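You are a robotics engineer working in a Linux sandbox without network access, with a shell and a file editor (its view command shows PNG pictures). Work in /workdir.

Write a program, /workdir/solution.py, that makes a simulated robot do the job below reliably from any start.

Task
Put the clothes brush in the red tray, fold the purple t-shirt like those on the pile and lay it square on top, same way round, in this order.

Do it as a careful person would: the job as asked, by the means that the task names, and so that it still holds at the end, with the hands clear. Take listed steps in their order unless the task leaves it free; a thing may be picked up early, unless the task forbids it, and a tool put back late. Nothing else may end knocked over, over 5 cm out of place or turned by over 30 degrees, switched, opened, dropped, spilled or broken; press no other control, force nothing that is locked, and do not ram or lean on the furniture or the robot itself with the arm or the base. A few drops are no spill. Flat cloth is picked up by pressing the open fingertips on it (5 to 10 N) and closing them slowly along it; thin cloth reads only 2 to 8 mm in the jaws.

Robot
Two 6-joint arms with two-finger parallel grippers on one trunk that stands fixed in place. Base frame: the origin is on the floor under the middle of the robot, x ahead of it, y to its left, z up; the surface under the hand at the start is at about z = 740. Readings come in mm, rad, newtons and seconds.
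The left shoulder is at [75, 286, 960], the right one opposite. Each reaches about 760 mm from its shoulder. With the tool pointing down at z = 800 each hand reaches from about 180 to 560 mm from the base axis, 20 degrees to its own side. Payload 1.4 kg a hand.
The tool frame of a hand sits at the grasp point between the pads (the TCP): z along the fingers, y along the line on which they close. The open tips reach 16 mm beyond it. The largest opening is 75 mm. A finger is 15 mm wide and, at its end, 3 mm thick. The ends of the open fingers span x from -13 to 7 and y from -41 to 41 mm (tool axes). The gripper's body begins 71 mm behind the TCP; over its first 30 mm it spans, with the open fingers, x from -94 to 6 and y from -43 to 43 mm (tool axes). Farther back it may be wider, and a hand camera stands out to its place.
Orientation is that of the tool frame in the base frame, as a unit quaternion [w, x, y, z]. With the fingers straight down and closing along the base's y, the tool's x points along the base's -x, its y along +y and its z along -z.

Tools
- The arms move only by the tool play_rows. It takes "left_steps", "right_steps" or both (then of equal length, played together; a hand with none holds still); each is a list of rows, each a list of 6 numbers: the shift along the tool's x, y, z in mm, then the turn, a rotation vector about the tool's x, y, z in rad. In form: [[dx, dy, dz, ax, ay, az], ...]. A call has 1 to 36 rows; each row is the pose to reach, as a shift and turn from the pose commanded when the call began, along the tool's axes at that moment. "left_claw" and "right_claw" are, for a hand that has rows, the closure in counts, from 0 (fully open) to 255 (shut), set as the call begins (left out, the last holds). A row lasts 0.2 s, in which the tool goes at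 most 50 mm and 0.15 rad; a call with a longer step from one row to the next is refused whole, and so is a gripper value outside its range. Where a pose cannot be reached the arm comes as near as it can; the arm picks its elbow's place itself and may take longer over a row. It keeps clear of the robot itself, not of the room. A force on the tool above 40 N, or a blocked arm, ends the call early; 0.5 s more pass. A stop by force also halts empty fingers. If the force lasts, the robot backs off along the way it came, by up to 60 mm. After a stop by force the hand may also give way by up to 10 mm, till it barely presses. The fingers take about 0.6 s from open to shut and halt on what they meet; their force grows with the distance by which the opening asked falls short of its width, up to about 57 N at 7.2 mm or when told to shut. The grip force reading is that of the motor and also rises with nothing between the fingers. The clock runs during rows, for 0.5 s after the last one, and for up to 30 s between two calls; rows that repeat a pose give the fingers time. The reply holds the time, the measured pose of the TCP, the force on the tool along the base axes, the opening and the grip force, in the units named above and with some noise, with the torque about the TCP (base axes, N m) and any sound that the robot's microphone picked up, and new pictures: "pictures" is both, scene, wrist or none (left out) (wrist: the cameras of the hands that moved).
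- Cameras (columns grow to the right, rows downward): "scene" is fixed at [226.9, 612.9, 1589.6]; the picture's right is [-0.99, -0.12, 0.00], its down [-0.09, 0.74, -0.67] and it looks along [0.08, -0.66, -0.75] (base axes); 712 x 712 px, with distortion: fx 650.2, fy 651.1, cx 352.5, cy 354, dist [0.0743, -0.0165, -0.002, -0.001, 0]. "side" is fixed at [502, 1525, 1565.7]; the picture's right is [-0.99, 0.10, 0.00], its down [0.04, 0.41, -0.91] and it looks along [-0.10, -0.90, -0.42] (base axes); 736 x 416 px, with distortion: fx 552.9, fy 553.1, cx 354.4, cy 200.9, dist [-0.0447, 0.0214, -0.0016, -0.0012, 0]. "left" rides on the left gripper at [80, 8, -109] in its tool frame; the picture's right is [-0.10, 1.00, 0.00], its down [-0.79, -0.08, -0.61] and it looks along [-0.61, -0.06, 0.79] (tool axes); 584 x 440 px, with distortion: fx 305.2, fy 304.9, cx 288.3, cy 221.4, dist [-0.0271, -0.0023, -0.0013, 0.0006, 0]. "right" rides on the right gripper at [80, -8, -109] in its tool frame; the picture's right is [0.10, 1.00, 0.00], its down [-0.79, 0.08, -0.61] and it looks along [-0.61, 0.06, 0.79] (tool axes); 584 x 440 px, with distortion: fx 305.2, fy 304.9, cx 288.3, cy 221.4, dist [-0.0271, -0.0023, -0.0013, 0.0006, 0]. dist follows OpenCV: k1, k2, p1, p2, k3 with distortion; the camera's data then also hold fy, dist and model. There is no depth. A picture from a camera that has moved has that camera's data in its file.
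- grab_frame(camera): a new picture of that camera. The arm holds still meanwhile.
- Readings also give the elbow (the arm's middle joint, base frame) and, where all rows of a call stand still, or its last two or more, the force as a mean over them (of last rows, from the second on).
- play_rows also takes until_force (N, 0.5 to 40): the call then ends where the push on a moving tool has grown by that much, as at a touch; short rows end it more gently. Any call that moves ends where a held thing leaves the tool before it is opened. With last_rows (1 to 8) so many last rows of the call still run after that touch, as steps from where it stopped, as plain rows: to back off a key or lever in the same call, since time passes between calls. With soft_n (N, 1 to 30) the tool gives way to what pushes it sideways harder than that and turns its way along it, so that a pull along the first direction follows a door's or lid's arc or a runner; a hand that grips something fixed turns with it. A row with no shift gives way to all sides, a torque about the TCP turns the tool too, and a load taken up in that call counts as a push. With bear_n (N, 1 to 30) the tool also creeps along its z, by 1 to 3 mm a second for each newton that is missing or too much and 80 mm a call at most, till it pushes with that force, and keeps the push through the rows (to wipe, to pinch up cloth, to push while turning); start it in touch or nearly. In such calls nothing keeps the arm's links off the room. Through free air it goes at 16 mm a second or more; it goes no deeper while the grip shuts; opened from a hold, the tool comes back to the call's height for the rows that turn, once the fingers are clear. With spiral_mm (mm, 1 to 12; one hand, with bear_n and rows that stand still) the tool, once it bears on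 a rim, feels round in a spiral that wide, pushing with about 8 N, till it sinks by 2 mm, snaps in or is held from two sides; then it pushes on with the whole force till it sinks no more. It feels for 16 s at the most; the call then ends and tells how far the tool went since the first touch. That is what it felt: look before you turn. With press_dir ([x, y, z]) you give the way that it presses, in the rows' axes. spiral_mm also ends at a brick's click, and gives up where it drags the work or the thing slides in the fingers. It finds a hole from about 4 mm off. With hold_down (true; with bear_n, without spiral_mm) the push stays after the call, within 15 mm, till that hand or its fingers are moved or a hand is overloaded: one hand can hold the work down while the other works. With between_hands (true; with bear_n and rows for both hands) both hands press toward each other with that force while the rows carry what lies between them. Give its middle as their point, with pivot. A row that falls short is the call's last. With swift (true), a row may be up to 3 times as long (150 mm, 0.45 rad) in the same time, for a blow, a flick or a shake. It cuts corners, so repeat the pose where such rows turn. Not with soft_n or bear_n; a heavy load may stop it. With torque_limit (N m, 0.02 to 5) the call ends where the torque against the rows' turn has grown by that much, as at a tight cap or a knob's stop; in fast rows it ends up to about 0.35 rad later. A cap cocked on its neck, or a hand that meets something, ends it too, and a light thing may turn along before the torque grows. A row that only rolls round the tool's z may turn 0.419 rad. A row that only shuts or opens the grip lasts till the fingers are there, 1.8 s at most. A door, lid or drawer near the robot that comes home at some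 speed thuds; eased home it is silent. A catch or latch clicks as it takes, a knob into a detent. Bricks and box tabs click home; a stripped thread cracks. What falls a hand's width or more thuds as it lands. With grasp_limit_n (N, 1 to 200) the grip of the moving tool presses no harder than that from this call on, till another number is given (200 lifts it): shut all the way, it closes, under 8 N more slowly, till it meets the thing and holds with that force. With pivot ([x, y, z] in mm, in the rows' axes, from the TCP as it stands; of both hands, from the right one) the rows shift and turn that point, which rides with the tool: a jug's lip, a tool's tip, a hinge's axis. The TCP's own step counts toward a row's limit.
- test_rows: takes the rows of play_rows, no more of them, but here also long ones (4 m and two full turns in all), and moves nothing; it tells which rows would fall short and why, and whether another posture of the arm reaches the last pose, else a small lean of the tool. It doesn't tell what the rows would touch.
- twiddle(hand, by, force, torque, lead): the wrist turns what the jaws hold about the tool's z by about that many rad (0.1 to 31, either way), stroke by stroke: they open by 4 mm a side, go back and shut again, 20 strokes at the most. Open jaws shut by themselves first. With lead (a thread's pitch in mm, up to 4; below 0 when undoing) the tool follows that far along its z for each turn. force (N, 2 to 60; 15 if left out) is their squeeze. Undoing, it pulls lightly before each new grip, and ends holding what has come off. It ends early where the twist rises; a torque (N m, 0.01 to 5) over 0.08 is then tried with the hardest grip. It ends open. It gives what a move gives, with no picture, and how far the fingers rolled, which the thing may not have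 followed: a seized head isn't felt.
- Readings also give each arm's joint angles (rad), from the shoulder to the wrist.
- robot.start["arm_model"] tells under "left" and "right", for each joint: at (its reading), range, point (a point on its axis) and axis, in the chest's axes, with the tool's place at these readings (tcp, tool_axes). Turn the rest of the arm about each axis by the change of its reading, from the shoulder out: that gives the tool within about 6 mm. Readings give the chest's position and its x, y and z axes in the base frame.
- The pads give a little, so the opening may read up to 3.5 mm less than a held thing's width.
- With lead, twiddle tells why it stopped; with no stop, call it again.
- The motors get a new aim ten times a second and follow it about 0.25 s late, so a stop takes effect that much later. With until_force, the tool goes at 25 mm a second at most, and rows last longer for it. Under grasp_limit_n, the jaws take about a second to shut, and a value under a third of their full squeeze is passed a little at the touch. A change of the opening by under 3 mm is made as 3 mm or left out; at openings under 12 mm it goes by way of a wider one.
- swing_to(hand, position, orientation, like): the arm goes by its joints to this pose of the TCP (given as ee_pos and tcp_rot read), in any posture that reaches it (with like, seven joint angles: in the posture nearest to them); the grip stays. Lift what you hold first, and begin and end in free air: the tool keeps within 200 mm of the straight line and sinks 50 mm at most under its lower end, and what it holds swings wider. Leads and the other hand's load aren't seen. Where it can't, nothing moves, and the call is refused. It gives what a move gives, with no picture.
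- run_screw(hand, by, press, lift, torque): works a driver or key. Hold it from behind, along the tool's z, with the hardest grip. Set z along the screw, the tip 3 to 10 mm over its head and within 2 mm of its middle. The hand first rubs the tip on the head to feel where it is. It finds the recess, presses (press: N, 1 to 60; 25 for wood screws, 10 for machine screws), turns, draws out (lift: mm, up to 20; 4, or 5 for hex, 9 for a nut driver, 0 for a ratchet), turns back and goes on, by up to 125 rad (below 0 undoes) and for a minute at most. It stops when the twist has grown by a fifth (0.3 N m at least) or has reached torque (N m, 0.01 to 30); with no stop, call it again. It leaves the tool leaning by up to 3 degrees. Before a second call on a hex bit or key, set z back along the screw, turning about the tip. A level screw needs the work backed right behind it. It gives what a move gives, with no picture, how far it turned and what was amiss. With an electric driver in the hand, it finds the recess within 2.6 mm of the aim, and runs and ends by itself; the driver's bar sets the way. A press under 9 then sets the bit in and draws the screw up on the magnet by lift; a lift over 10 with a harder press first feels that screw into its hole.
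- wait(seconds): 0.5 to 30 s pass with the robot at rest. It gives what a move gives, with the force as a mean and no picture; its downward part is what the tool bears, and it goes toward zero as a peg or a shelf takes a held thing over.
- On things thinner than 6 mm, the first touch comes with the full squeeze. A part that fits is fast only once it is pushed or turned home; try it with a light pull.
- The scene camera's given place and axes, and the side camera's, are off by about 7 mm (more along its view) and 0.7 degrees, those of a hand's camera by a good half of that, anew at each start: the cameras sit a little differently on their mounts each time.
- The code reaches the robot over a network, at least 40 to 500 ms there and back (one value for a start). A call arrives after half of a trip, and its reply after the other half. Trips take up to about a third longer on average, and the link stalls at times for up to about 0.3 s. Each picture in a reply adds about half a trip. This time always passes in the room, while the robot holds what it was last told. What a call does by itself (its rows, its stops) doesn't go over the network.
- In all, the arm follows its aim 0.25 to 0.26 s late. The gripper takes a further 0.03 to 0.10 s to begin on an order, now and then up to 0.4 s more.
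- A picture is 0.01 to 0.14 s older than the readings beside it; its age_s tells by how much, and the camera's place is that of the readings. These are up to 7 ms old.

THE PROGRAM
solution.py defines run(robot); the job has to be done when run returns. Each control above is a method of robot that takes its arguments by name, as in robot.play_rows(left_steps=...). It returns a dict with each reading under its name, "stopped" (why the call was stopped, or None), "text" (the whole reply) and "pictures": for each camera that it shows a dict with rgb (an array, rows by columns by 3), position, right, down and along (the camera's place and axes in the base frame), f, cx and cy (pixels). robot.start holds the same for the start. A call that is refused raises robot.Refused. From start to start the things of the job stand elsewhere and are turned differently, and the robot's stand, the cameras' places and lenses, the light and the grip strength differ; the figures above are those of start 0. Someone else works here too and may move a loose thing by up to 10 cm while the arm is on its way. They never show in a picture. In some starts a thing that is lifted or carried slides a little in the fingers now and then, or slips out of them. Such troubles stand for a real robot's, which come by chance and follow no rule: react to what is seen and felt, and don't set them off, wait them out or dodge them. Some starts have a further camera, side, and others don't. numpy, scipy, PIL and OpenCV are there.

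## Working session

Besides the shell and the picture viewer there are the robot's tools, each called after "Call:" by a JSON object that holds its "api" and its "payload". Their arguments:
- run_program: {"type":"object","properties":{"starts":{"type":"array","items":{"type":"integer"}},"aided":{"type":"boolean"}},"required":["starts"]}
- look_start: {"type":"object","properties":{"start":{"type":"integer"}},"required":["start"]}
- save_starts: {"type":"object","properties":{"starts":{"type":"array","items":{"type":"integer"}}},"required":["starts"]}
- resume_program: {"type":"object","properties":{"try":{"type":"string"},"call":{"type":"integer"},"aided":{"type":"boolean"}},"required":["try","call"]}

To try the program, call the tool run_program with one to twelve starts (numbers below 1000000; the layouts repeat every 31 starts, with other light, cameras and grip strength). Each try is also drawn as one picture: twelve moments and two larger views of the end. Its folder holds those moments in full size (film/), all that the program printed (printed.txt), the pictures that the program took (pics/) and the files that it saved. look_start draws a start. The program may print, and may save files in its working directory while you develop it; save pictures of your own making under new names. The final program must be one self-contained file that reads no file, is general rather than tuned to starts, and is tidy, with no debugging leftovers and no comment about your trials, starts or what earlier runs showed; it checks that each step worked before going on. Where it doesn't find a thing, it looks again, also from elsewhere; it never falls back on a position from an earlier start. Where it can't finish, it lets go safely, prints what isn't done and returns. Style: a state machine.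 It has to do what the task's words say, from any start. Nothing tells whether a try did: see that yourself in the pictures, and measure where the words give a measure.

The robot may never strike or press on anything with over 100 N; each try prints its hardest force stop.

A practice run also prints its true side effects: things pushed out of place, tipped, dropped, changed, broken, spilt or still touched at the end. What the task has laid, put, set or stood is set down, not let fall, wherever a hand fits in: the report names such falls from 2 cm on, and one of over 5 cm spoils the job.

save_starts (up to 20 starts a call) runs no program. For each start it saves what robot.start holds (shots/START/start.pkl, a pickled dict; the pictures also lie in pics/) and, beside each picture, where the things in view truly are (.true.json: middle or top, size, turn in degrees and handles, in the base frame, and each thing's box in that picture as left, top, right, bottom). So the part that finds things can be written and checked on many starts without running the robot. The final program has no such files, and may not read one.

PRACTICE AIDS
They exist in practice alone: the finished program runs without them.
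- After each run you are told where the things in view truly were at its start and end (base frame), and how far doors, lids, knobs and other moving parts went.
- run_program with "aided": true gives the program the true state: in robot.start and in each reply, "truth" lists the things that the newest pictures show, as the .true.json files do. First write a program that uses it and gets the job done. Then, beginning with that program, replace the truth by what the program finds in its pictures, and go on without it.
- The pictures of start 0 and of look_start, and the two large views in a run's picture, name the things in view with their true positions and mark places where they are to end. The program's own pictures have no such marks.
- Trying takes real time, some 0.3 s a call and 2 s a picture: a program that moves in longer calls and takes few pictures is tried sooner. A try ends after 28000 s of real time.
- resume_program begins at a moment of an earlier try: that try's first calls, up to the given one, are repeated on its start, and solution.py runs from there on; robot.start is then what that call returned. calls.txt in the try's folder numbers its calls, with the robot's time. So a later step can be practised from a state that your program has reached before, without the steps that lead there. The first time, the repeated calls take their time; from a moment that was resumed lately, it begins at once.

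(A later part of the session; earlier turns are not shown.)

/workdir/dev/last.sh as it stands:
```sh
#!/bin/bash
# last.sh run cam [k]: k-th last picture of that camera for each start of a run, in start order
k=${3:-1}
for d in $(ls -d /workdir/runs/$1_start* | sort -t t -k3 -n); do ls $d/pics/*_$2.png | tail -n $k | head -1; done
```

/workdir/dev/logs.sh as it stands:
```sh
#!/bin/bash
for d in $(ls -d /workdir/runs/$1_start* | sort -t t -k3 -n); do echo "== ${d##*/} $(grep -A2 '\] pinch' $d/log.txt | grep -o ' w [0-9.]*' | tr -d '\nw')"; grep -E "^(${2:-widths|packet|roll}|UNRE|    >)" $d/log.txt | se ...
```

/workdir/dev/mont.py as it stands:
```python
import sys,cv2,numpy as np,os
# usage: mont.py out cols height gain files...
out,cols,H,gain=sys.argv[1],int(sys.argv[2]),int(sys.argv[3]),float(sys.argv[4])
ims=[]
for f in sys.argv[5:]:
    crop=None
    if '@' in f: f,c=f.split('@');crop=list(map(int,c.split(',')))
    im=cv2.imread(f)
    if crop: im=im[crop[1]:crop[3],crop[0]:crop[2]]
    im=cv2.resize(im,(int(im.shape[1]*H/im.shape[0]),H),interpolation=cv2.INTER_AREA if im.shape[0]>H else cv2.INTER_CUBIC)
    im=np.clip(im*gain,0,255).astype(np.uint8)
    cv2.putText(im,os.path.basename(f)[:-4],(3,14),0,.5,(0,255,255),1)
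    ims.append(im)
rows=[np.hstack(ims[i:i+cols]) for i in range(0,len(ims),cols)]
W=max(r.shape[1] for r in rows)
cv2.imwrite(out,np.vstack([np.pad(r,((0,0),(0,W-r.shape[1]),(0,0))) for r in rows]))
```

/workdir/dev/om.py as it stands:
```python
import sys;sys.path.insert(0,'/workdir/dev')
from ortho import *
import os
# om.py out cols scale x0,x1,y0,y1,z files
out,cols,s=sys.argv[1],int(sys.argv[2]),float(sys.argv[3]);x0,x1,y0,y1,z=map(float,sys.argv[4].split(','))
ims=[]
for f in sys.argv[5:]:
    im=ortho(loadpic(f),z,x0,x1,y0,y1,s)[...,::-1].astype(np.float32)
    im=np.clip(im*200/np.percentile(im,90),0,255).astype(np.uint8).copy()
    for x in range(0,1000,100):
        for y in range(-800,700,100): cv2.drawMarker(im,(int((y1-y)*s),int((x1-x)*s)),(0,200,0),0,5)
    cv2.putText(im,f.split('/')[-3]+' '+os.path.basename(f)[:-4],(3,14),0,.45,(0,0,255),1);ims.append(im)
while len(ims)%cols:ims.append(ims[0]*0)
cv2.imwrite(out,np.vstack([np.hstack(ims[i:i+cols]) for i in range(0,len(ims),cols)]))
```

Call:
{"api": "run_program", "payload": {"starts": [0,31,62,93,124,155,186,217,248,279,310,341], "aided": true}}

```text
start 0: the program ran to its end; ended at 100 s after 36 calls; force stops 0; side effects: none; picture: runs/014_start0/film.png
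truly, at the start (base frame, mm): clothes brush middle [711.0, -438.0, 757.0], turned -27.0 degrees; red tray top [315.0, 295.0, 744.0], turned -90.0 degrees; purple t-shirt middle [444.0, -40.0, 742.0], its own corners (two of the hem, then the upper outer ends) [[184.0, 142.0, 742.0], [184.0, -222.0, 743.0], [571.0, -315.0, 743.0], [571.0, 234.0, 743.0]], the middle of its top edge [668.0, -40.0, 742.0], 100% lying open; folded purple t-shirt middle [428.0, -477.0, 771.0], turned -96.0 degrees; folded purple t-shirt middle [425.0, -478.0, 750.0], turned -99.0 degrees; red tray middle [315.0, 295.0, 754.0], turned -90.0 degrees
truly, at the end (base frame, mm): clothes brush middle [711.0, -438.0, 757.0], turned -27.0 degrees; red tray top [315.0, 295.0, 744.0], turned -90.0 degrees; purple t-shirt middle [422.0, -478.0, 793.0], its own corners (two of the hem, then the upper outer ends) [[530.0, -388.0, 790.0], [476.0, -554.0, 783.0], [494.0, -508.0, 792.0], [486.0, -471.0, 794.0]], the middle of its top edge [555.0, -491.0, 780.0], 33% lying open; folded purple t-shirt middle [427.0, -478.0, 771.0], turned -96.0 degrees; folded purple t-shirt middle [425.0, -479.0, 750.0], turned -99.0 degrees; red tray middle [315.0, 295.0, 754.0], turned -90.0 degrees

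start 31: the program ran to its end; ended at 112 s after 36 calls; force stops 0; side effects: none; picture: runs/014_start31/film.png
truly, at the start (base frame, mm): clothes brush middle [711.0, -438.0, 757.0], turned -27.0 degrees; red tray top [315.0, 295.0, 744.0], turned -90.0 degrees; purple t-shirt middle [444.0, -40.0, 742.0], its own corners (two of the hem, then the upper outer ends) [[184.0, 142.0, 742.0], [184.0, -222.0, 743.0], [571.0, -315.0, 743.0], [571.0, 234.0, 743.0]], the middle of its top edge [668.0, -40.0, 742.0], 100% lying open; folded purple t-shirt middle [428.0, -477.0, 771.0], turned -96.0 degrees; folded purple t-shirt middle [425.0, -478.0, 750.0], turned -99.0 degrees; red tray middle [315.0, 295.0, 754.0], turned -90.0 degrees
truly, at the end (base frame, mm): clothes brush middle [711.0, -438.0, 757.0], turned -27.0 degrees; red tray top [315.0, 295.0, 744.0], turned -90.0 degrees; purple t-shirt middle [412.0, -494.0, 795.0], its own corners (two of the hem, then the upper outer ends) [[516.0, -389.0, 783.0], [497.0, -588.0, 785.0], [464.0, -496.0, 789.0], [467.0, -485.0, 794.0]], the middle of its top edge [532.0, -508.0, 783.0], 29% lying open; folded purple t-shirt middle [427.0, -482.0, 771.0], turned -95.0 degrees; folded purple t-shirt middle [425.0, -481.0, 750.0], turned -98.0 degrees; red tray middle [315.0, 295.0, 754.0], turned -90.0 degrees

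start 62: the program ran to its end; ended at 101 s after 36 calls; force stops 0; side effects: none; picture: runs/014_start62/film.png
truly, at the start (base frame, mm): clothes brush middle [711.0, -438.0, 757.0], turned -27.0 degrees; red tray top [315.0, 295.0, 744.0], turned -90.0 degrees; purple t-shirt middle [444.0, -40.0, 742.0], its own corners (two of the hem, then the upper outer ends) [[184.0, 142.0, 742.0], [184.0, -222.0, 743.0], [571.0, -315.0, 743.0], [571.0, 234.0, 743.0]], the middle of its top edge [668.0, -40.0, 742.0], 100% lying open; folded purple t-shirt middle [428.0, -477.0, 771.0], turned -96.0 degrees; folded purple t-shirt middle [425.0, -478.0, 750.0], turned -99.0 degrees; red tray middle [315.0, 295.0, 754.0], turned -90.0 degrees
truly, at the end (base frame, mm): clothes brush middle [711.0, -438.0, 757.0], turned -27.0 degrees; red tray top [315.0, 295.0, 744.0], turned -90.0 degrees; purple t-shirt middle [410.0, -489.0, 790.0], its own corners (two of the hem, then the upper outer ends) [[520.0, -404.0, 788.0], [477.0, -602.0, 773.0], [456.0, -511.0, 786.0], [486.0, -438.0, 787.0]], the middle of its top edge [539.0, -506.0, 783.0], 34% lying open; folded purple t-shirt middle [428.0, -483.0, 771.0], turned -95.0 degrees; folded purple t-shirt middle [425.0, -482.0, 750.0], turned -98.0 degrees; red tray middle [315.0, 295.0, 754.0], turned -90.0 degrees

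start 93: the program ran to its end; ended at 89 s after 36 calls; force stops 0; side effects: none; picture: runs/014_start93/film.png
truly, at the start (base frame, mm): clothes brush middle [711.0, -438.0, 757.0], turned -27.0 degrees; red tray top [315.0, 295.0, 744.0], turned -90.0 degrees; purple t-shirt middle [444.0, -40.0, 742.0], its own corners (two of the hem, then the upper outer ends) [[184.0, 142.0, 742.0], [184.0, -222.0, 743.0], [571.0, -315.0, 743.0], [571.0, 234.0, 743.0]], the middle of its top edge [668.0, -40.0, 742.0], 100% lying open; folded purple t-shirt middle [428.0, -477.0, 771.0], turned -96.0 degrees; folded purple t-shirt middle [425.0, -478.0, 750.0], turned -99.0 degrees; red tray middle [315.0, 295.0, 754.0], turned -90.0 degrees
truly, at the end (base frame, mm): clothes brush middle [711.0, -438.0, 757.0], turned -27.0 degrees; red tray top [315.0, 295.0, 744.0], turned -90.0 degrees; purple t-shirt middle [423.0, -493.0, 793.0], its own corners (two of the hem, then the upper outer ends) [[517.0, -388.0, 780.0], [446.0, -571.0, 783.0], [489.0, -484.0, 795.0], [491.0, -477.0, 794.0]], the middle of its top edge [548.0, -513.0, 782.0], 31% lying open; folded purple t-shirt middle [427.0, -487.0, 771.0], turned -95.0 degrees; folded purple t-shirt middle [425.0, -483.0, 750.0], turned -98.0 degrees; red tray middle [315.0, 295.0, 754.0], turned -90.0 degrees

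start 124: the program ran to its end; ended at 97 s after 36 calls; force stops 0; side effects: none; picture: runs/014_start124/film.png
truly, at the start (base frame, mm): clothes brush middle [711.0, -438.0, 757.0], turned -27.0 degrees; red tray top [315.0, 295.0, 744.0], turned -90.0 degrees; purple t-shirt middle [444.0, -40.0, 742.0], its own corners (two of the hem, then the upper outer ends) [[184.0, 142.0, 742.0], [184.0, -222.0, 743.0], [571.0, -315.0, 743.0], [571.0, 234.0, 743.0]], the middle of its top edge [668.0, -40.0, 742.0], 100% lying open; red tray middle [315.0, 295.0, 754.0], turned -90.0 degrees; folded purple t-shirt middle [428.0, -477.0, 771.0], turned -96.0 degrees; folded purple t-shirt middle [425.0, -478.0, 750.0], turned -99.0 degrees
truly, at the end (base frame, mm): clothes brush middle [711.0, -438.0, 757.0], turned -27.0 degrees; red tray top [315.0, 295.0, 744.0], turned -90.0 degrees; purple t-shirt middle [403.0, -478.0, 795.0], its own corners (two of the hem, then the upper outer ends) [[431.0, -352.0, 747.0], [393.0, -533.0, 783.0], [469.0, -448.0, 791.0], [466.0, -462.0, 782.0]], the middle of its top edge [536.0, -488.0, 783.0], 30% lying open; folded purple t-shirt middle [428.0, -485.0, 771.0], turned -94.0 degrees; folded purple t-shirt middle [425.0, -482.0, 750.0], turned -98.0 degrees; red tray middle [315.0, 295.0, 754.0], turned -90.0 degrees

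start 155: the program ran to its end; ended at 94 s after 36 calls; force stops 0; side effects: none; picture: runs/014_start155/film.png
truly, at the start (base frame, mm): clothes brush middle [711.0, -438.0, 757.0], turned -27.0 degrees; red tray top [315.0, 295.0, 744.0], turned -90.0 degrees; purple t-shirt middle [444.0, -40.0, 742.0], its own corners (two of the hem, then the upper outer ends) [[184.0, 142.0, 742.0], [184.0, -222.0, 743.0], [571.0, -315.0, 743.0], [571.0, 234.0, 743.0]], the middle of its top edge [668.0, -40.0, 742.0], 100% lying open; folded purple t-shirt middle [428.0, -477.0, 771.0], turned -96.0 degrees; folded purple t-shirt middle [425.0, -478.0, 750.0], turned -99.0 degrees; red tray middle [315.0, 295.0, 754.0], turned -90.0 degrees
truly, at the end (base frame, mm): clothes brush middle [711.0, -438.0, 757.0], turned -27.0 degrees; red tray top [315.0, 295.0, 744.0], turned -90.0 degrees; purple t-shirt middle [400.0, -491.0, 796.0], its own corners (two of the hem, then the upper outer ends) [[412.0, -350.0, 748.0], [358.0, -538.0, 783.0], [430.0, -498.0, 782.0], [487.0, -423.0, 782.0]], the middle of its top edge [513.0, -478.0, 783.0], 28% lying open; folded purple t-shirt middle [428.0, -485.0, 771.0], turned -94.0 degrees; folded purple t-shirt middle [425.0, -482.0, 750.0], turned -98.0 degrees; red tray middle [315.0, 295.0, 754.0], turned -90.0 degrees

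start 186: the program ran to its end; ended at 96 s after 36 calls; force stops 0; side effects: none; picture: runs/014_start186/film.png
truly, at the start (base frame, mm): clothes brush middle [711.0, -438.0, 757.0], turned -27.0 degrees; red tray top [315.0, 295.0, 744.0], turned -90.0 degrees; purple t-shirt middle [444.0, -40.0, 742.0], its own corners (two of the hem, then the upper outer ends) [[184.0, 142.0, 742.0], [184.0, -222.0, 743.0], [571.0, -315.0, 743.0], [571.0, 234.0, 743.0]], the middle of its top edge [668.0, -40.0, 742.0], 100% lying open; folded purple t-shirt middle [428.0, -477.0, 771.0], turned -96.0 degrees; folded purple t-shirt middle [425.0, -478.0, 750.0], turned -99.0 degrees; red tray middle [315.0, 295.0, 754.0], turned -90.0 degrees
truly, at the end (base frame, mm): clothes brush middle [711.0, -438.0, 757.0], turned -27.0 degrees; red tray top [315.0, 295.0, 744.0], turned -90.0 degrees; purple t-shirt middle [424.0, -476.0, 789.0], its own corners (two of the hem, then the upper outer ends) [[534.0, -386.0, 758.0], [487.0, -590.0, 785.0], [484.0, -476.0, 788.0], [494.0, -440.0, 787.0]], the middle of its top edge [550.0, -515.0, 777.0], 32% lying open; folded purple t-shirt middle [425.0, -494.0, 771.0], turned -96.0 degrees; folded purple t-shirt middle [424.0, -489.0, 750.0], turned -98.0 degrees; red tray middle [315.0, 295.0, 754.0], turned -90.0 degrees

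start 217: the program ran to its end; ended at 91 s after 36 calls; force stops 0; side effects: none; picture: runs/014_start217/film.png
truly, at the start (base frame, mm): clothes brush middle [711.0, -438.0, 757.0], turned -27.0 degrees; red tray top [315.0, 295.0, 744.0], turned -90.0 degrees; purple t-shirt middle [444.0, -40.0, 742.0], its own corners (two of the hem, then the upper outer ends) [[184.0, 142.0, 742.0], [184.0, -222.0, 743.0], [571.0, -315.0, 743.0], [571.0, 234.0, 743.0]], the middle of its top edge [668.0, -40.0, 742.0], 100% lying open; folded purple t-shirt middle [428.0, -477.0, 771.0], turned -96.0 degrees; folded purple t-shirt middle [425.0, -478.0, 750.0], turned -99.0 degrees; red tray middle [315.0, 295.0, 754.0], turned -90.0 degrees
truly, at the end (base frame, mm): clothes brush middle [711.0, -438.0, 757.0], turned -27.0 degrees; red tray top [315.0, 295.0, 744.0], turned -90.0 degrees; purple t-shirt middle [415.0, -495.0, 794.0], its own corners (two of the hem, then the upper outer ends) [[498.0, -363.0, 784.0], [475.0, -568.0, 783.0], [479.0, -497.0, 795.0], [488.0, -473.0, 791.0]], the middle of its top edge [532.0, -523.0, 783.0], 30% lying open; folded purple t-shirt middle [427.0, -487.0, 771.0], turned -96.0 degrees; folded purple t-shirt middle [425.0, -483.0, 750.0], turned -99.0 degrees; red tray middle [315.0, 295.0, 754.0], turned -90.0 degrees

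start 248: the program ran to its end; ended at 91 s after 36 calls; force stops 0; side effects: none; picture: runs/014_start248/film.png
truly, at the start (base frame, mm): clothes brush middle [711.0, -438.0, 757.0], turned -27.0 degrees; red tray top [315.0, 295.0, 744.0], turned -90.0 degrees; purple t-shirt middle [444.0, -40.0, 742.0], its own corners (two of the hem, then the upper outer ends) [[184.0, 142.0, 742.0], [184.0, -222.0, 743.0], [571.0, -315.0, 743.0], [571.0, 234.0, 743.0]], the middle of its top edge [668.0, -40.0, 742.0], 100% lying open; folded purple t-shirt middle [428.0, -477.0, 771.0], turned -96.0 degrees; folded purple t-shirt middle [425.0, -478.0, 750.0], turned -99.0 degrees; red tray middle [315.0, 295.0, 754.0], turned -90.0 degrees
truly, at the end (base frame, mm): clothes brush middle [711.0, -438.0, 757.0], turned -27.0 degrees; red tray top [315.0, 295.0, 744.0], turned -90.0 degrees; purple t-shirt middle [420.0, -469.0, 788.0], its own corners (two of the hem, then the upper outer ends) [[524.0, -348.0, 756.0], [495.0, -559.0, 793.0], [474.0, -462.0, 787.0], [490.0, -421.0, 789.0]], the middle of its top edge [545.0, -500.0, 783.0], 32% lying open; folded purple t-shirt middle [425.0, -502.0, 771.0], turned -94.0 degrees; folded purple t-shirt middle [424.0, -492.0, 750.0], turned -97.0 degrees; red tray middle [315.0, 295.0, 754.0], turned -90.0 degrees

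start 279: the program ran to its end; ended at 90 s after 36 calls; force stops 0; side effects: none; picture: runs/014_start279/film.png
truly, at the start (base frame, mm): clothes brush middle [711.0, -438.0, 757.0], turned -27.0 degrees; red tray top [315.0, 295.0, 744.0], turned -90.0 degrees; purple t-shirt middle [444.0, -40.0, 742.0], its own corners (two of the hem, then the upper outer ends) [[184.0, 142.0, 742.0], [184.0, -222.0, 743.0], [571.0, -315.0, 743.0], [571.0, 234.0, 743.0]], the middle of its top edge [668.0, -40.0, 742.0], 100% lying open; folded purple t-shirt middle [428.0, -477.0, 771.0], turned -96.0 degrees; folded purple t-shirt middle [425.0, -478.0, 750.0], turned -99.0 degrees; red tray middle [315.0, 295.0, 754.0], turned -90.0 degrees
truly, at the end (base frame, mm): clothes brush middle [711.0, -438.0, 757.0], turned -27.0 degrees; red tray top [315.0, 295.0, 744.0], turned -90.0 degrees; purple t-shirt middle [416.0, -493.0, 790.0], its own corners (two of the hem, then the upper outer ends) [[516.0, -361.0, 765.0], [497.0, -596.0, 772.0], [474.0, -487.0, 787.0], [506.0, -430.0, 785.0]], the middle of its top edge [544.0, -535.0, 783.0], 34% lying open; folded purple t-shirt middle [427.0, -478.0, 771.0], turned -96.0 degrees; folded purple t-shirt middle [425.0, -479.0, 750.0], turned -99.0 degrees; red tray middle [315.0, 295.0, 754.0], turned -90.0 degrees

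start 310: the program ran to its end; ended at 95 s after 36 calls; force stops 0; side effects: none; picture: runs/014_start310/film.png
truly, at the start (base frame, mm): clothes brush middle [711.0, -438.0, 757.0], turned -27.0 degrees; red tray top [315.0, 295.0, 744.0], turned -90.0 degrees; purple t-shirt middle [444.0, -40.0, 742.0], its own corners (two of the hem, then the upper outer ends) [[184.0, 142.0, 742.0], [184.0, -222.0, 743.0], [571.0, -315.0, 743.0], [571.0, 234.0, 743.0]], the middle of its top edge [668.0, -40.0, 742.0], 100% lying open; folded purple t-shirt middle [428.0, -477.0, 771.0], turned -96.0 degrees; folded purple t-shirt middle [425.0, -478.0, 750.0], turned -99.0 degrees; red tray middle [315.0, 295.0, 754.0], turned -90.0 degrees
truly, at the end (base frame, mm): clothes brush middle [711.0, -438.0, 757.0], turned -27.0 degrees; red tray top [315.0, 295.0, 744.0], turned -90.0 degrees; purple t-shirt middle [421.0, -500.0, 789.0], its own corners (two of the hem, then the upper outer ends) [[528.0, -351.0, 750.0], [511.0, -598.0, 764.0], [485.0, -488.0, 790.0], [466.0, -493.0, 786.0]], the middle of its top edge [545.0, -544.0, 780.0], 33% lying open; folded purple t-shirt middle [428.0, -477.0, 771.0], turned -96.0 degrees; folded purple t-shirt middle [425.0, -478.0, 750.0], turned -99.0 degrees; red tray middle [315.0, 295.0, 754.0], turned -90.0 degrees

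start 341: the program ran to its end; ended at 95 s after 36 calls; force stops 0; side effects: none; picture: runs/014_start341/film.png
truly, at the start (base frame, mm): clothes brush middle [711.0, -438.0, 757.0], turned -27.0 degrees; red tray top [315.0, 295.0, 744.0], turned -90.0 degrees; purple t-shirt middle [444.0, -40.0, 742.0], its own corners (two of the hem, then the upper outer ends) [[184.0, 142.0, 742.0], [184.0, -222.0, 743.0], [571.0, -315.0, 743.0], [571.0, 234.0, 743.0]], the middle of its top edge [668.0, -40.0, 742.0], 100% lying open; folded purple t-shirt middle [428.0, -477.0, 771.0], turned -96.0 degrees; folded purple t-shirt middle [425.0, -478.0, 750.0], turned -99.0 degrees; red tray middle [315.0, 295.0, 754.0], turned -90.0 degrees
truly, at the end (base frame, mm): clothes brush middle [711.0, -438.0, 757.0], turned -27.0 degrees; red tray top [315.0, 295.0, 744.0], turned -90.0 degrees; purple t-shirt middle [418.0, -474.0, 793.0], its own corners (two of the hem, then the upper outer ends) [[522.0, -404.0, 788.0], [485.0, -560.0, 786.0], [456.0, -497.0, 790.0], [493.0, -378.0, 779.0]], the middle of its top edge [548.0, -503.0, 781.0], 30% lying open; folded purple t-shirt middle [427.0, -496.0, 771.0], turned -93.0 degrees; folded purple t-shirt middle [424.0, -488.0, 750.0], turned -97.0 degrees; red tray middle [315.0, 295.0, 754.0], turned -90.0 degrees
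```

```bash
cd /workdir; dev/logs.sh 014 "widths|packet"; python dev/om.py view/a.png 4 1.1 200,600,-200,200,756 $(dev/last.sh 014 scene 2); python dev/mont.py view/b.png 4 340 1.2 $(for f in $(dev/last.sh 014 right 1); do echo $f@110,0,490,300; done)
```

```text
== 014_start0   3.1  3.1  2.6  2.2  6.7  4.3  6.5
    > right hand : row 3 (row 3: the arm would meet the robot's body; short by 4.0 mm and 0.0 rad)
    > left hand : row 3 (row 3: the arm would meet the robot's body; short by 11.0 mm and 0.0 rad)
widths [(214.0), (210.0), (209.0), (206.0), (211.0)]
    > left hand : row 2 (row 2: the arm would meet the robot's body; short by 8.0 mm and 0.0 rad)
    > right hand : row 2 (row 2: the arm would meet the robot's body; short by 15.0 mm and 0.0 rad)
packet 264.0 517.0 -133.0 106.0
== 014_start31   3.1  3.4  2.8  3.4  6.4  6.7  10.1
    > right hand : row 3 (row 3: the arm would meet the robot's body; short by 4.0 mm and 0.0 rad)
    > left hand : row 3 (row 3: the arm would meet the robot's body; short by 9.0 mm and 0.0 rad)
widths [(219.0), (213.0), (210.0), (212.0), (211.0)]
    > left hand : row 2 (row 2: the arm would meet the robot's body; short by 10.0 mm and 0.0 rad)
    > right hand : row 2 (row 2: the arm would meet the robot's body; short by 14.0 mm and 0.0 rad)
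packet 273.0 509.0 -129.5 107.5
== 014_start62   3.1  3.2  2.8  3.4  6.0  5.9  7.4
    > right hand : row 3 (row 3: the arm would meet the robot's body; short by 5.0 mm and 0.0 rad)
    > left hand : row 3 (row 3: the arm would meet the robot's body; short by 9.0 mm and 0.0 rad)
widths [(240.0), (235.0), (228.0), (231.0), (233.0)]
    > left hand : row 2 (row 2: the arm would meet the robot's body; short by 8.0 mm and 0.0 rad)
    > right hand : row 2 (row 2: the arm would meet the robot's body; short by 16.0 mm and 0.0 rad)
packet 265.0 520.5 -153.0 123.0
== 014_start93   3.1  3.4  2.7  3.4  6.7  6.1  7.6
    > right hand : row 3 (row 3: the arm would meet the robot's body; short by 4.0 mm and 0.0 rad)
    > left hand : row 3 (row 3: the arm would meet the robot's body; short by 8.0 mm and 0.0 rad)
widths [(227.0), (221.0), (214.0), (219.0), (211.0)]
    > left hand : row 2 (row 2: the arm would meet the robot's body; short by 11.0 mm and 0.0 rad)
    > right hand : row 2 (row 2: the arm would meet the robot's body; short by 16.0 mm and 0.0 rad)
packet 268.0 505.0 -148.5 115.5
== 014_start124   3.0  3.0  2.7  3.4  6.1  6.1  8.4
    > right hand : row 3 (row 3: the arm would meet the robot's body; short by 4.0 mm and 0.0 rad)
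    > left hand : row 3 (row 3: the arm would meet the robot's body; short by 10.0 mm and 0.0 rad)
widths [(221.0), (215.0), (206.0), (202.0), (220.0)]
    > left hand : row 2 (row 2: the arm would meet the robot's body; short by 11.0 mm and 0.0 rad)
    > right hand : row 2 (row 2: the arm would meet the robot's body; short by 15.0 mm and 0.0 rad)
packet 272.0 520.0 -134.0 102.0
== 014_start155   3.0  3.6  2.6  3.6  6.3  6.6  8.2
    > right hand : row 3 (row 3: the arm would meet the robot's body; short by 4.0 mm and 0.0 rad)
    > left hand : row 3 (row 3: the arm would meet the robot's body; short by 8.0 mm and 0.0 rad)
widths [(220.0), (210.0), (206.0), (207.0), (213.0)]
    > left hand : row 2 (row 2: the arm would meet the robot's body; short by 10.0 mm and 0.0 rad)
    > right hand : row 2 (row 2: the arm would meet the robot's body; short by 15.0 mm and 0.0 rad)
packet 281.0 517.0 -128.5 111.5
== 014_start186   3.1  3.4  2.8  3.7  5.9  7.1  4.3
    > right hand : row 3 (row 3: the arm would meet the robot's body; short by 4.0 mm and 0.0 rad)
    > left hand : row 3 (row 3: the arm would meet the robot's body; short by 8.0 mm and 0.0 rad)
widths [(226.0), (219.0), (217.0), (220.0), (218.0)]
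packet 275.0 524.0 -144.5 138.5
== 014_start217   3.1  3.5  3.1  3.5  6.2  6.2  9.4
    > right hand : row 3 (row 3: the arm would meet the robot's body; short by 4.0 mm and 0.0 rad)
    > left hand : row 3 (row 3: the arm would meet the robot's body; short by 11.0 mm and 0.0 rad)
widths [(230.0), (222.0), (214.0), (212.0), (217.5)]
    > left hand : row 2 (row 2: the arm would meet the robot's body; short by 7.0 mm and 0.0 rad)
    > right hand : row 2 (row 2: the arm would meet the robot's body; short by 15.0 mm and 0.0 rad)
packet 279.0 514.0 -141.5 99.0
== 014_start248   3.1  3.4  2.9  3.4  6.1  6.1  5.0
    > right hand : row 3 (row 3: the arm would meet the robot's body; short by 4.0 mm and 0.0 rad)
    > left hand : row 3 (row 3: the arm would meet the robot's body; short by 11.0 mm and 0.0 rad)
widths [(216.0), (213.0), (212.0), (216.0), (221.0)]
    > right hand : row 1 (row 1: the arm would meet the robot's body; short by 7.0 mm and 0.0 rad)
packet 259.0 516.0 -131.0 117.0
== 014_start279   3.0  3.3  3.0  3.3  4.1  4.1  8.1
    > right hand : row 3 (row 3: the arm would meet the robot's body; short by 4.0 mm and 0.0 rad)
    > left hand : row 3 (row 3: the arm would meet the robot's body; short by 9.0 mm and 0.0 rad)
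widths [(221.0), (215.0), (213.0), (207.0), (212.0)]
    > left hand : row 1 (row 1: the arm would meet the robot's body; short by 6.0 mm and 0.0 rad)
    > right hand : row 1 (row 1: the arm would meet the robot's body; short by 7.0 mm and 0.0 rad)
packet 267.0 517.0 -138.5 111.5
== 014_start310   3.1  3.4  2.7  3.4  6.1  4.8  5.8
    > left hand : row 3 (row 3: the arm would meet the robot's body; short by 5.0 mm and 0.0 rad)
widths [(221.0), (218.0), (212.0), (209.0), (208.0)]
    > left hand : row 2 (row 2: the arm would meet the robot's body; short by 11.0 mm and 0.0 rad)
    > right hand : row 2 (row 2: the arm would meet the robot's body; short by 10.0 mm and 0.0 rad)
packet 273.0 511.0 -132.0 153.0
== 014_start341   3.2  3.4  2.8  2.2  6.1  3.8  7.6
    > right hand : row 3 (row 3: the arm would meet the robot's body; short by 6.0 mm and 0.0 rad)
    > left hand : row 3 (row 3: the arm would meet the robot's body; short by 11.0 mm and 0.0 rad)
widths [(213.0), (211.0), (202.0), (202.0), (209.0)]
    > left hand : row 2 (row 2: the arm would meet the robot's body; short by 11.0 mm and 0.0 rad)
    > right hand : row 2 (row 2: the arm would meet the robot's body; short by 15.0 mm and 0.0 rad)
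packet 268.0 520.0 -119.0 116.0
```

View /workdir/view/a.png

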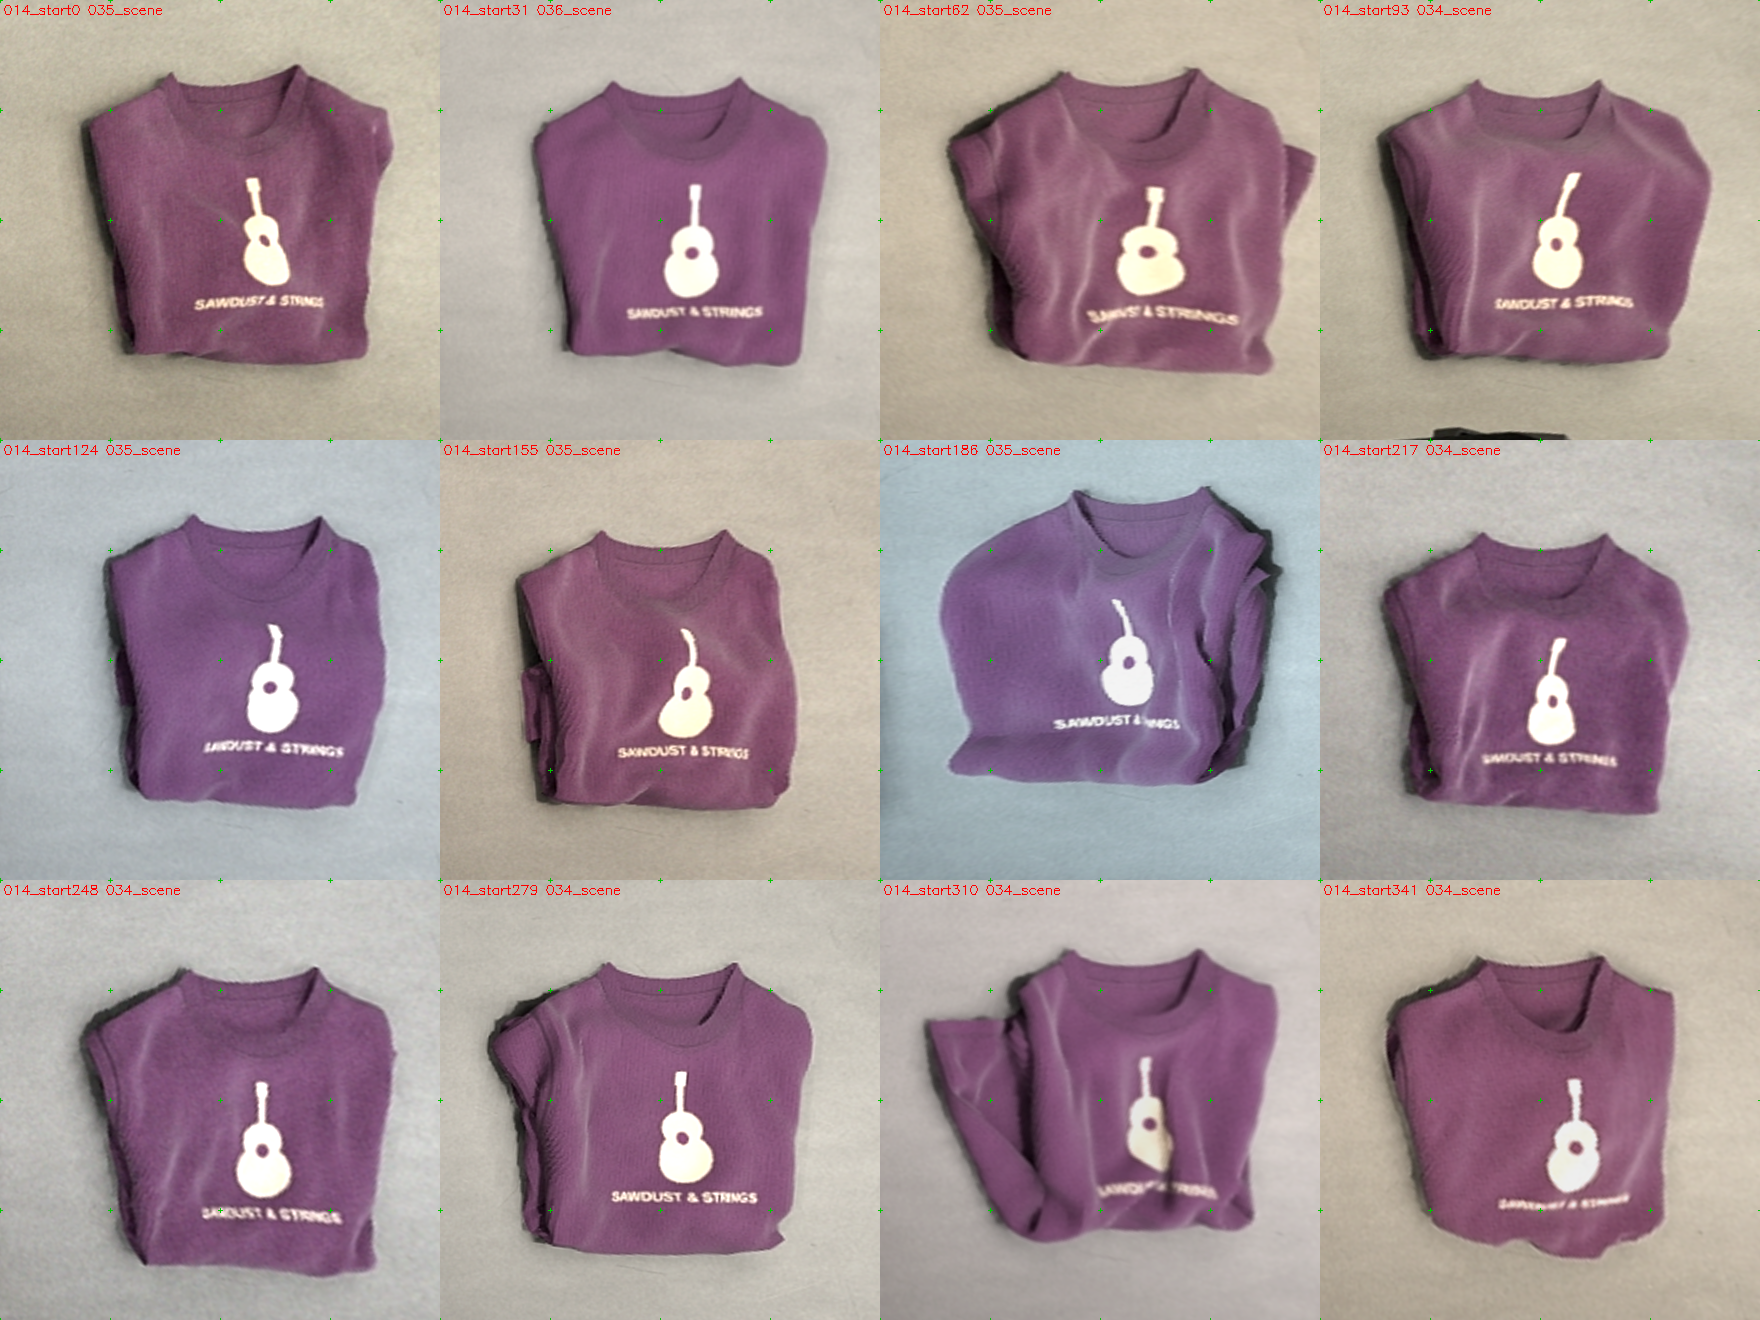

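View /workdir/view/b.png

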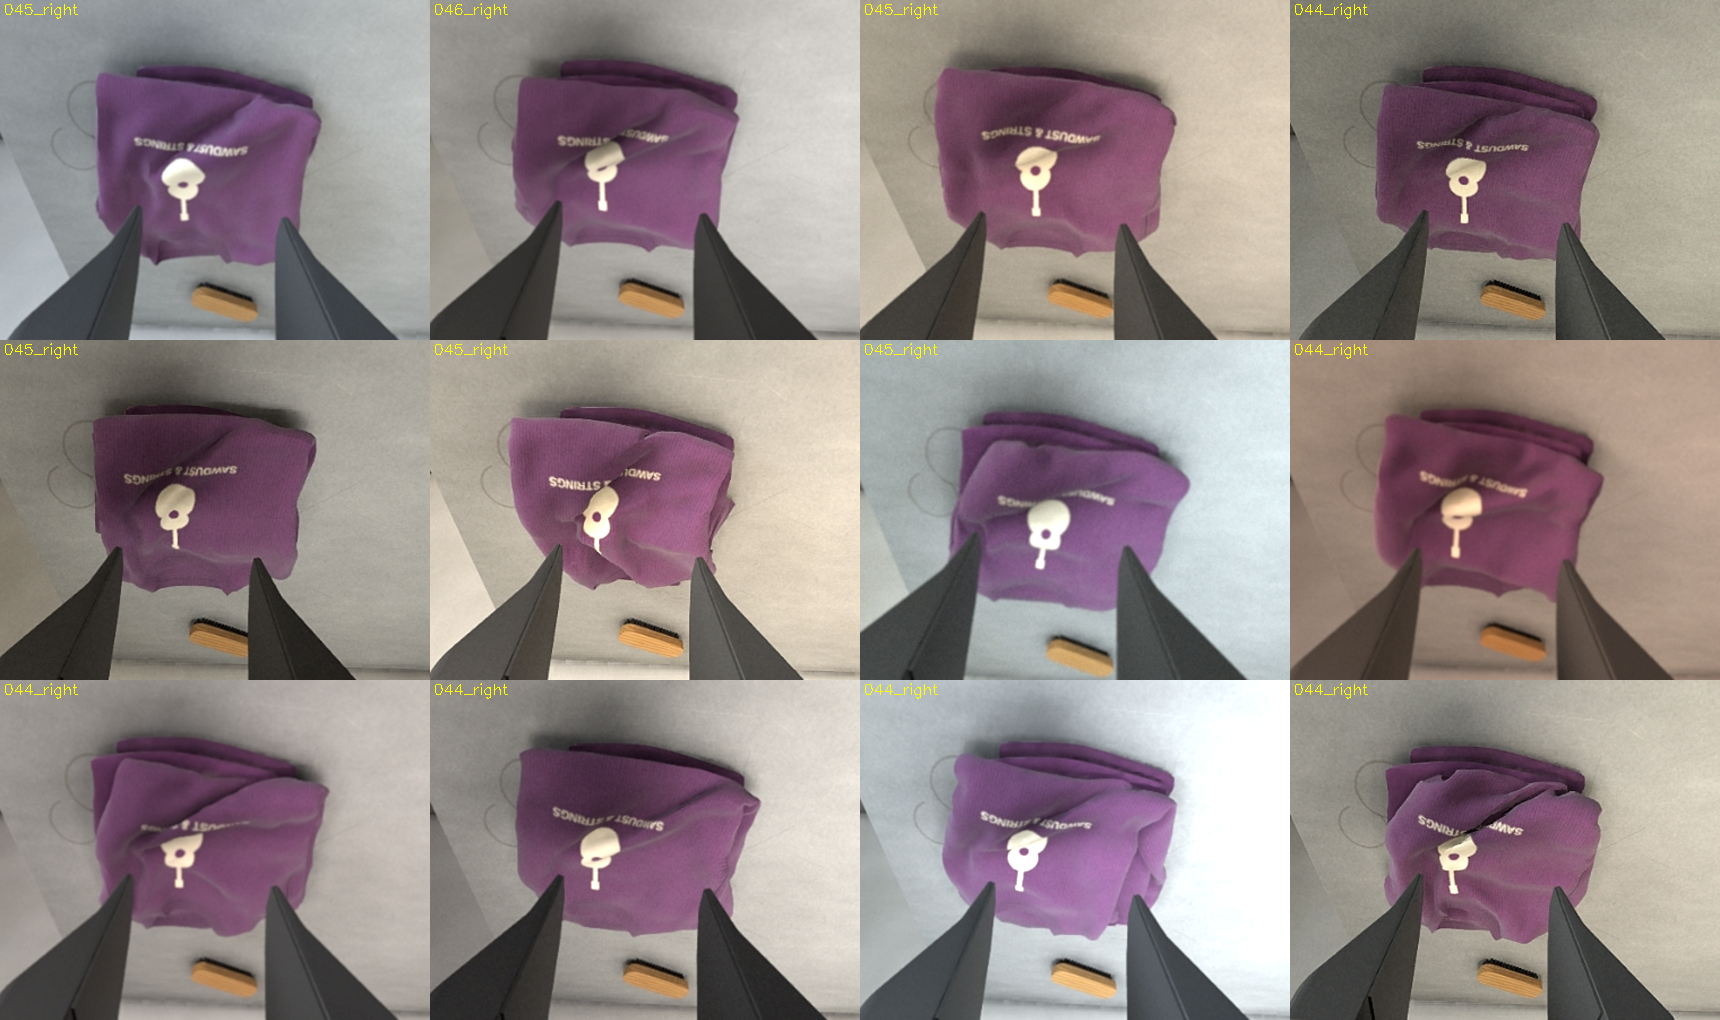

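```bash
cd /workdir; ls runs/014_start31/pics/*.png | xargs -n1 basename | tr '\n' ' '; R=runs/014_start31/pics; Q=runs/014_start93/pics; python dev/mont.py view/a.png 4 400 1.4 $R/024_scene.png $R/029_scene.png $R/030_side.png@200,80,560,400 $R/029_left.png $R/029_right.png $R/031_scene.png $R/036_scene.png $R/037_side.png@200,80,560,400 2>&1 | tail -1
```

```text
000_left.png 000_right.png 000_scene.png 000_side.png 001_scene.png 012_scene.png 023_scene.png 027_left.png 027_right.png 029_left.png 029_right.png 029_scene.png 030_side.png 031_scene.png 036_scene.png 037_side.png 041_right.png 046_right.png 046_scene.png 047_side.png AttributeError: 'NoneType' object has no attribute 'shape'
```

View /workdir/view/a.png

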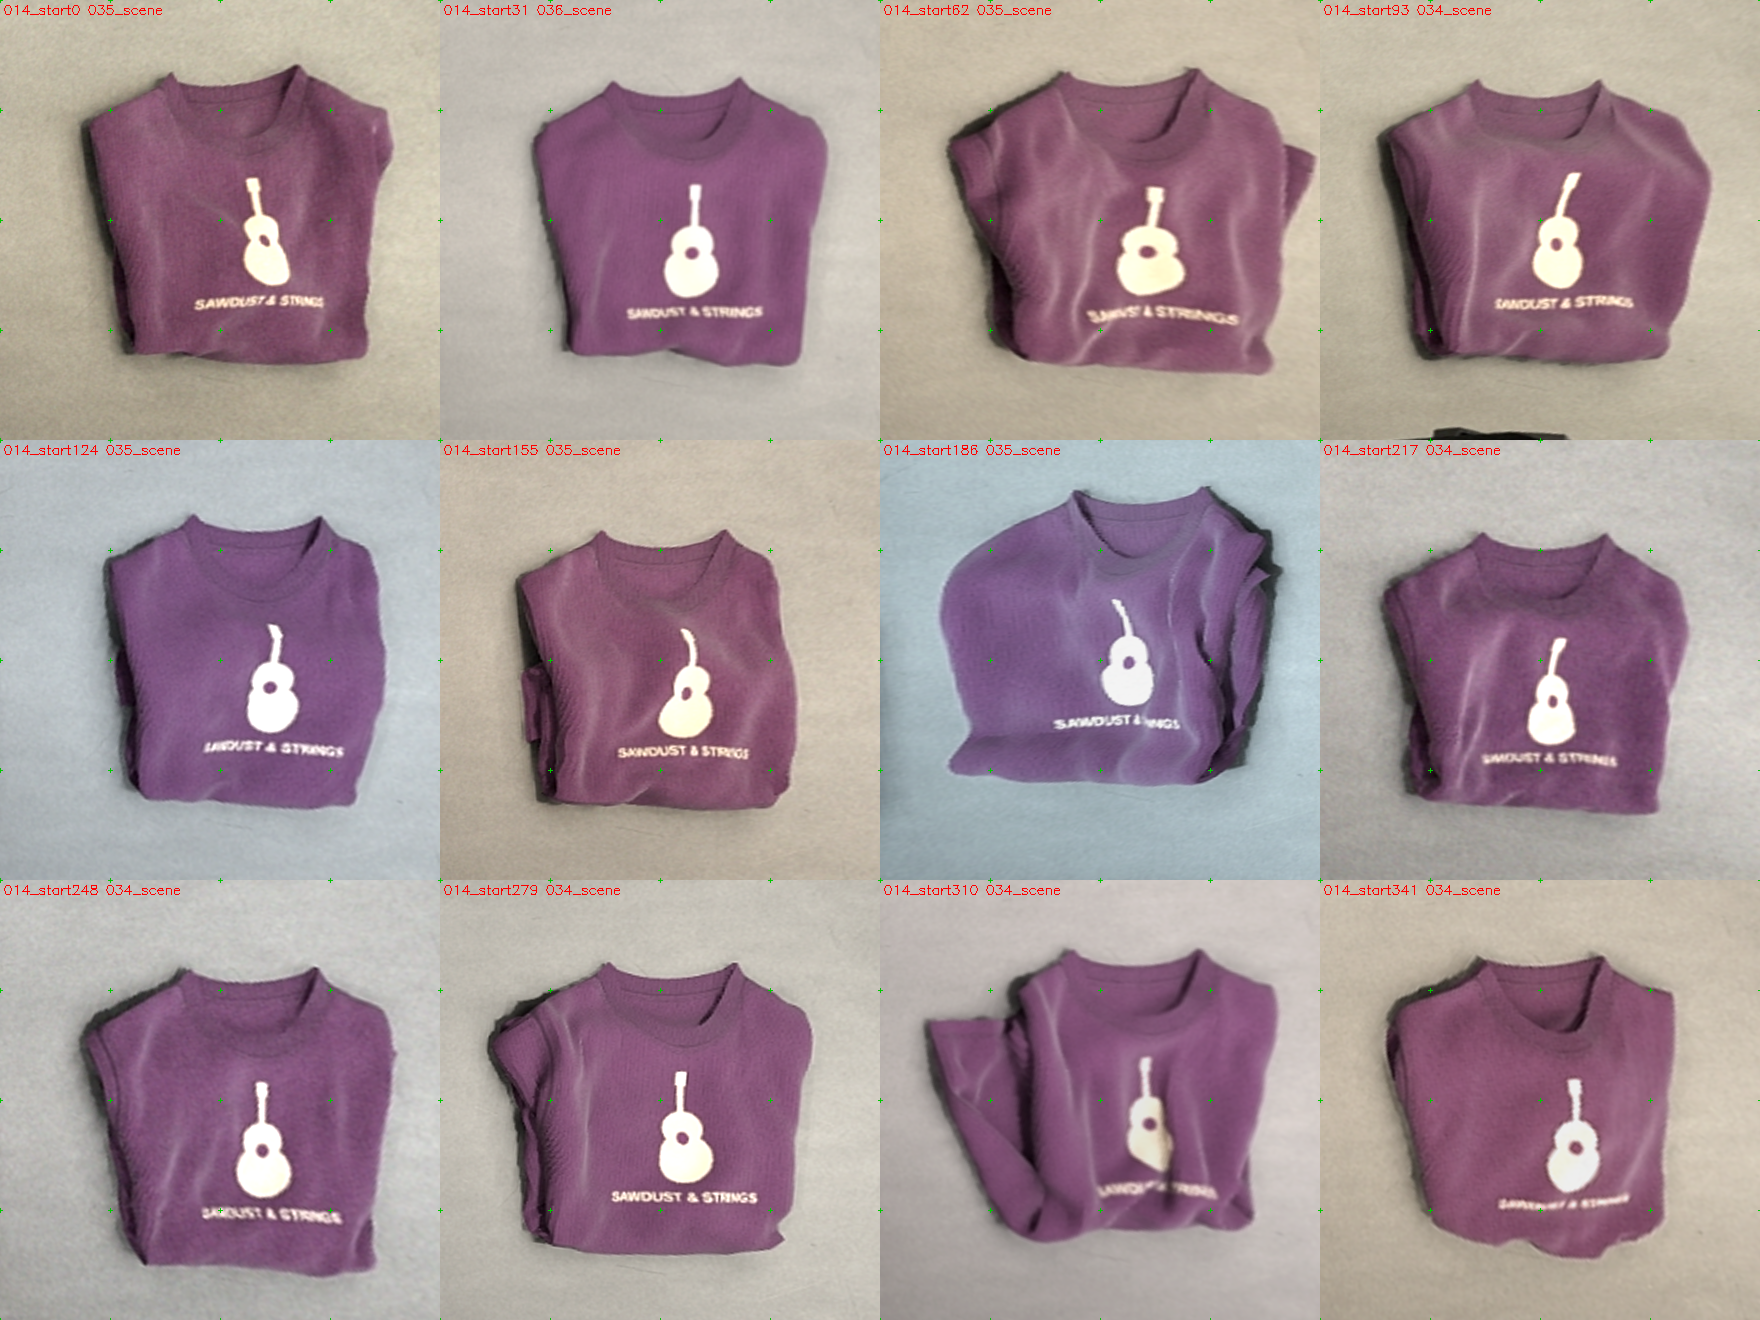

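```bash
cd /workdir; R=runs/014_start31/pics; python dev/mont.py view/a.png 4 380 1.4 $R/023_scene.png $R/029_scene.png $R/030_side.png@200,80,560,400 $R/029_left.png $R/029_right.png $R/031_scene.png $R/036_scene.png $R/037_side.png@200,130,560,400; python dev/mont.py view/b.png 6 330 1.4 $(for f in $(dev/last.sh 014 side 3); do echo $f@270,110,510,390; done)
```

```text
(no output)
```

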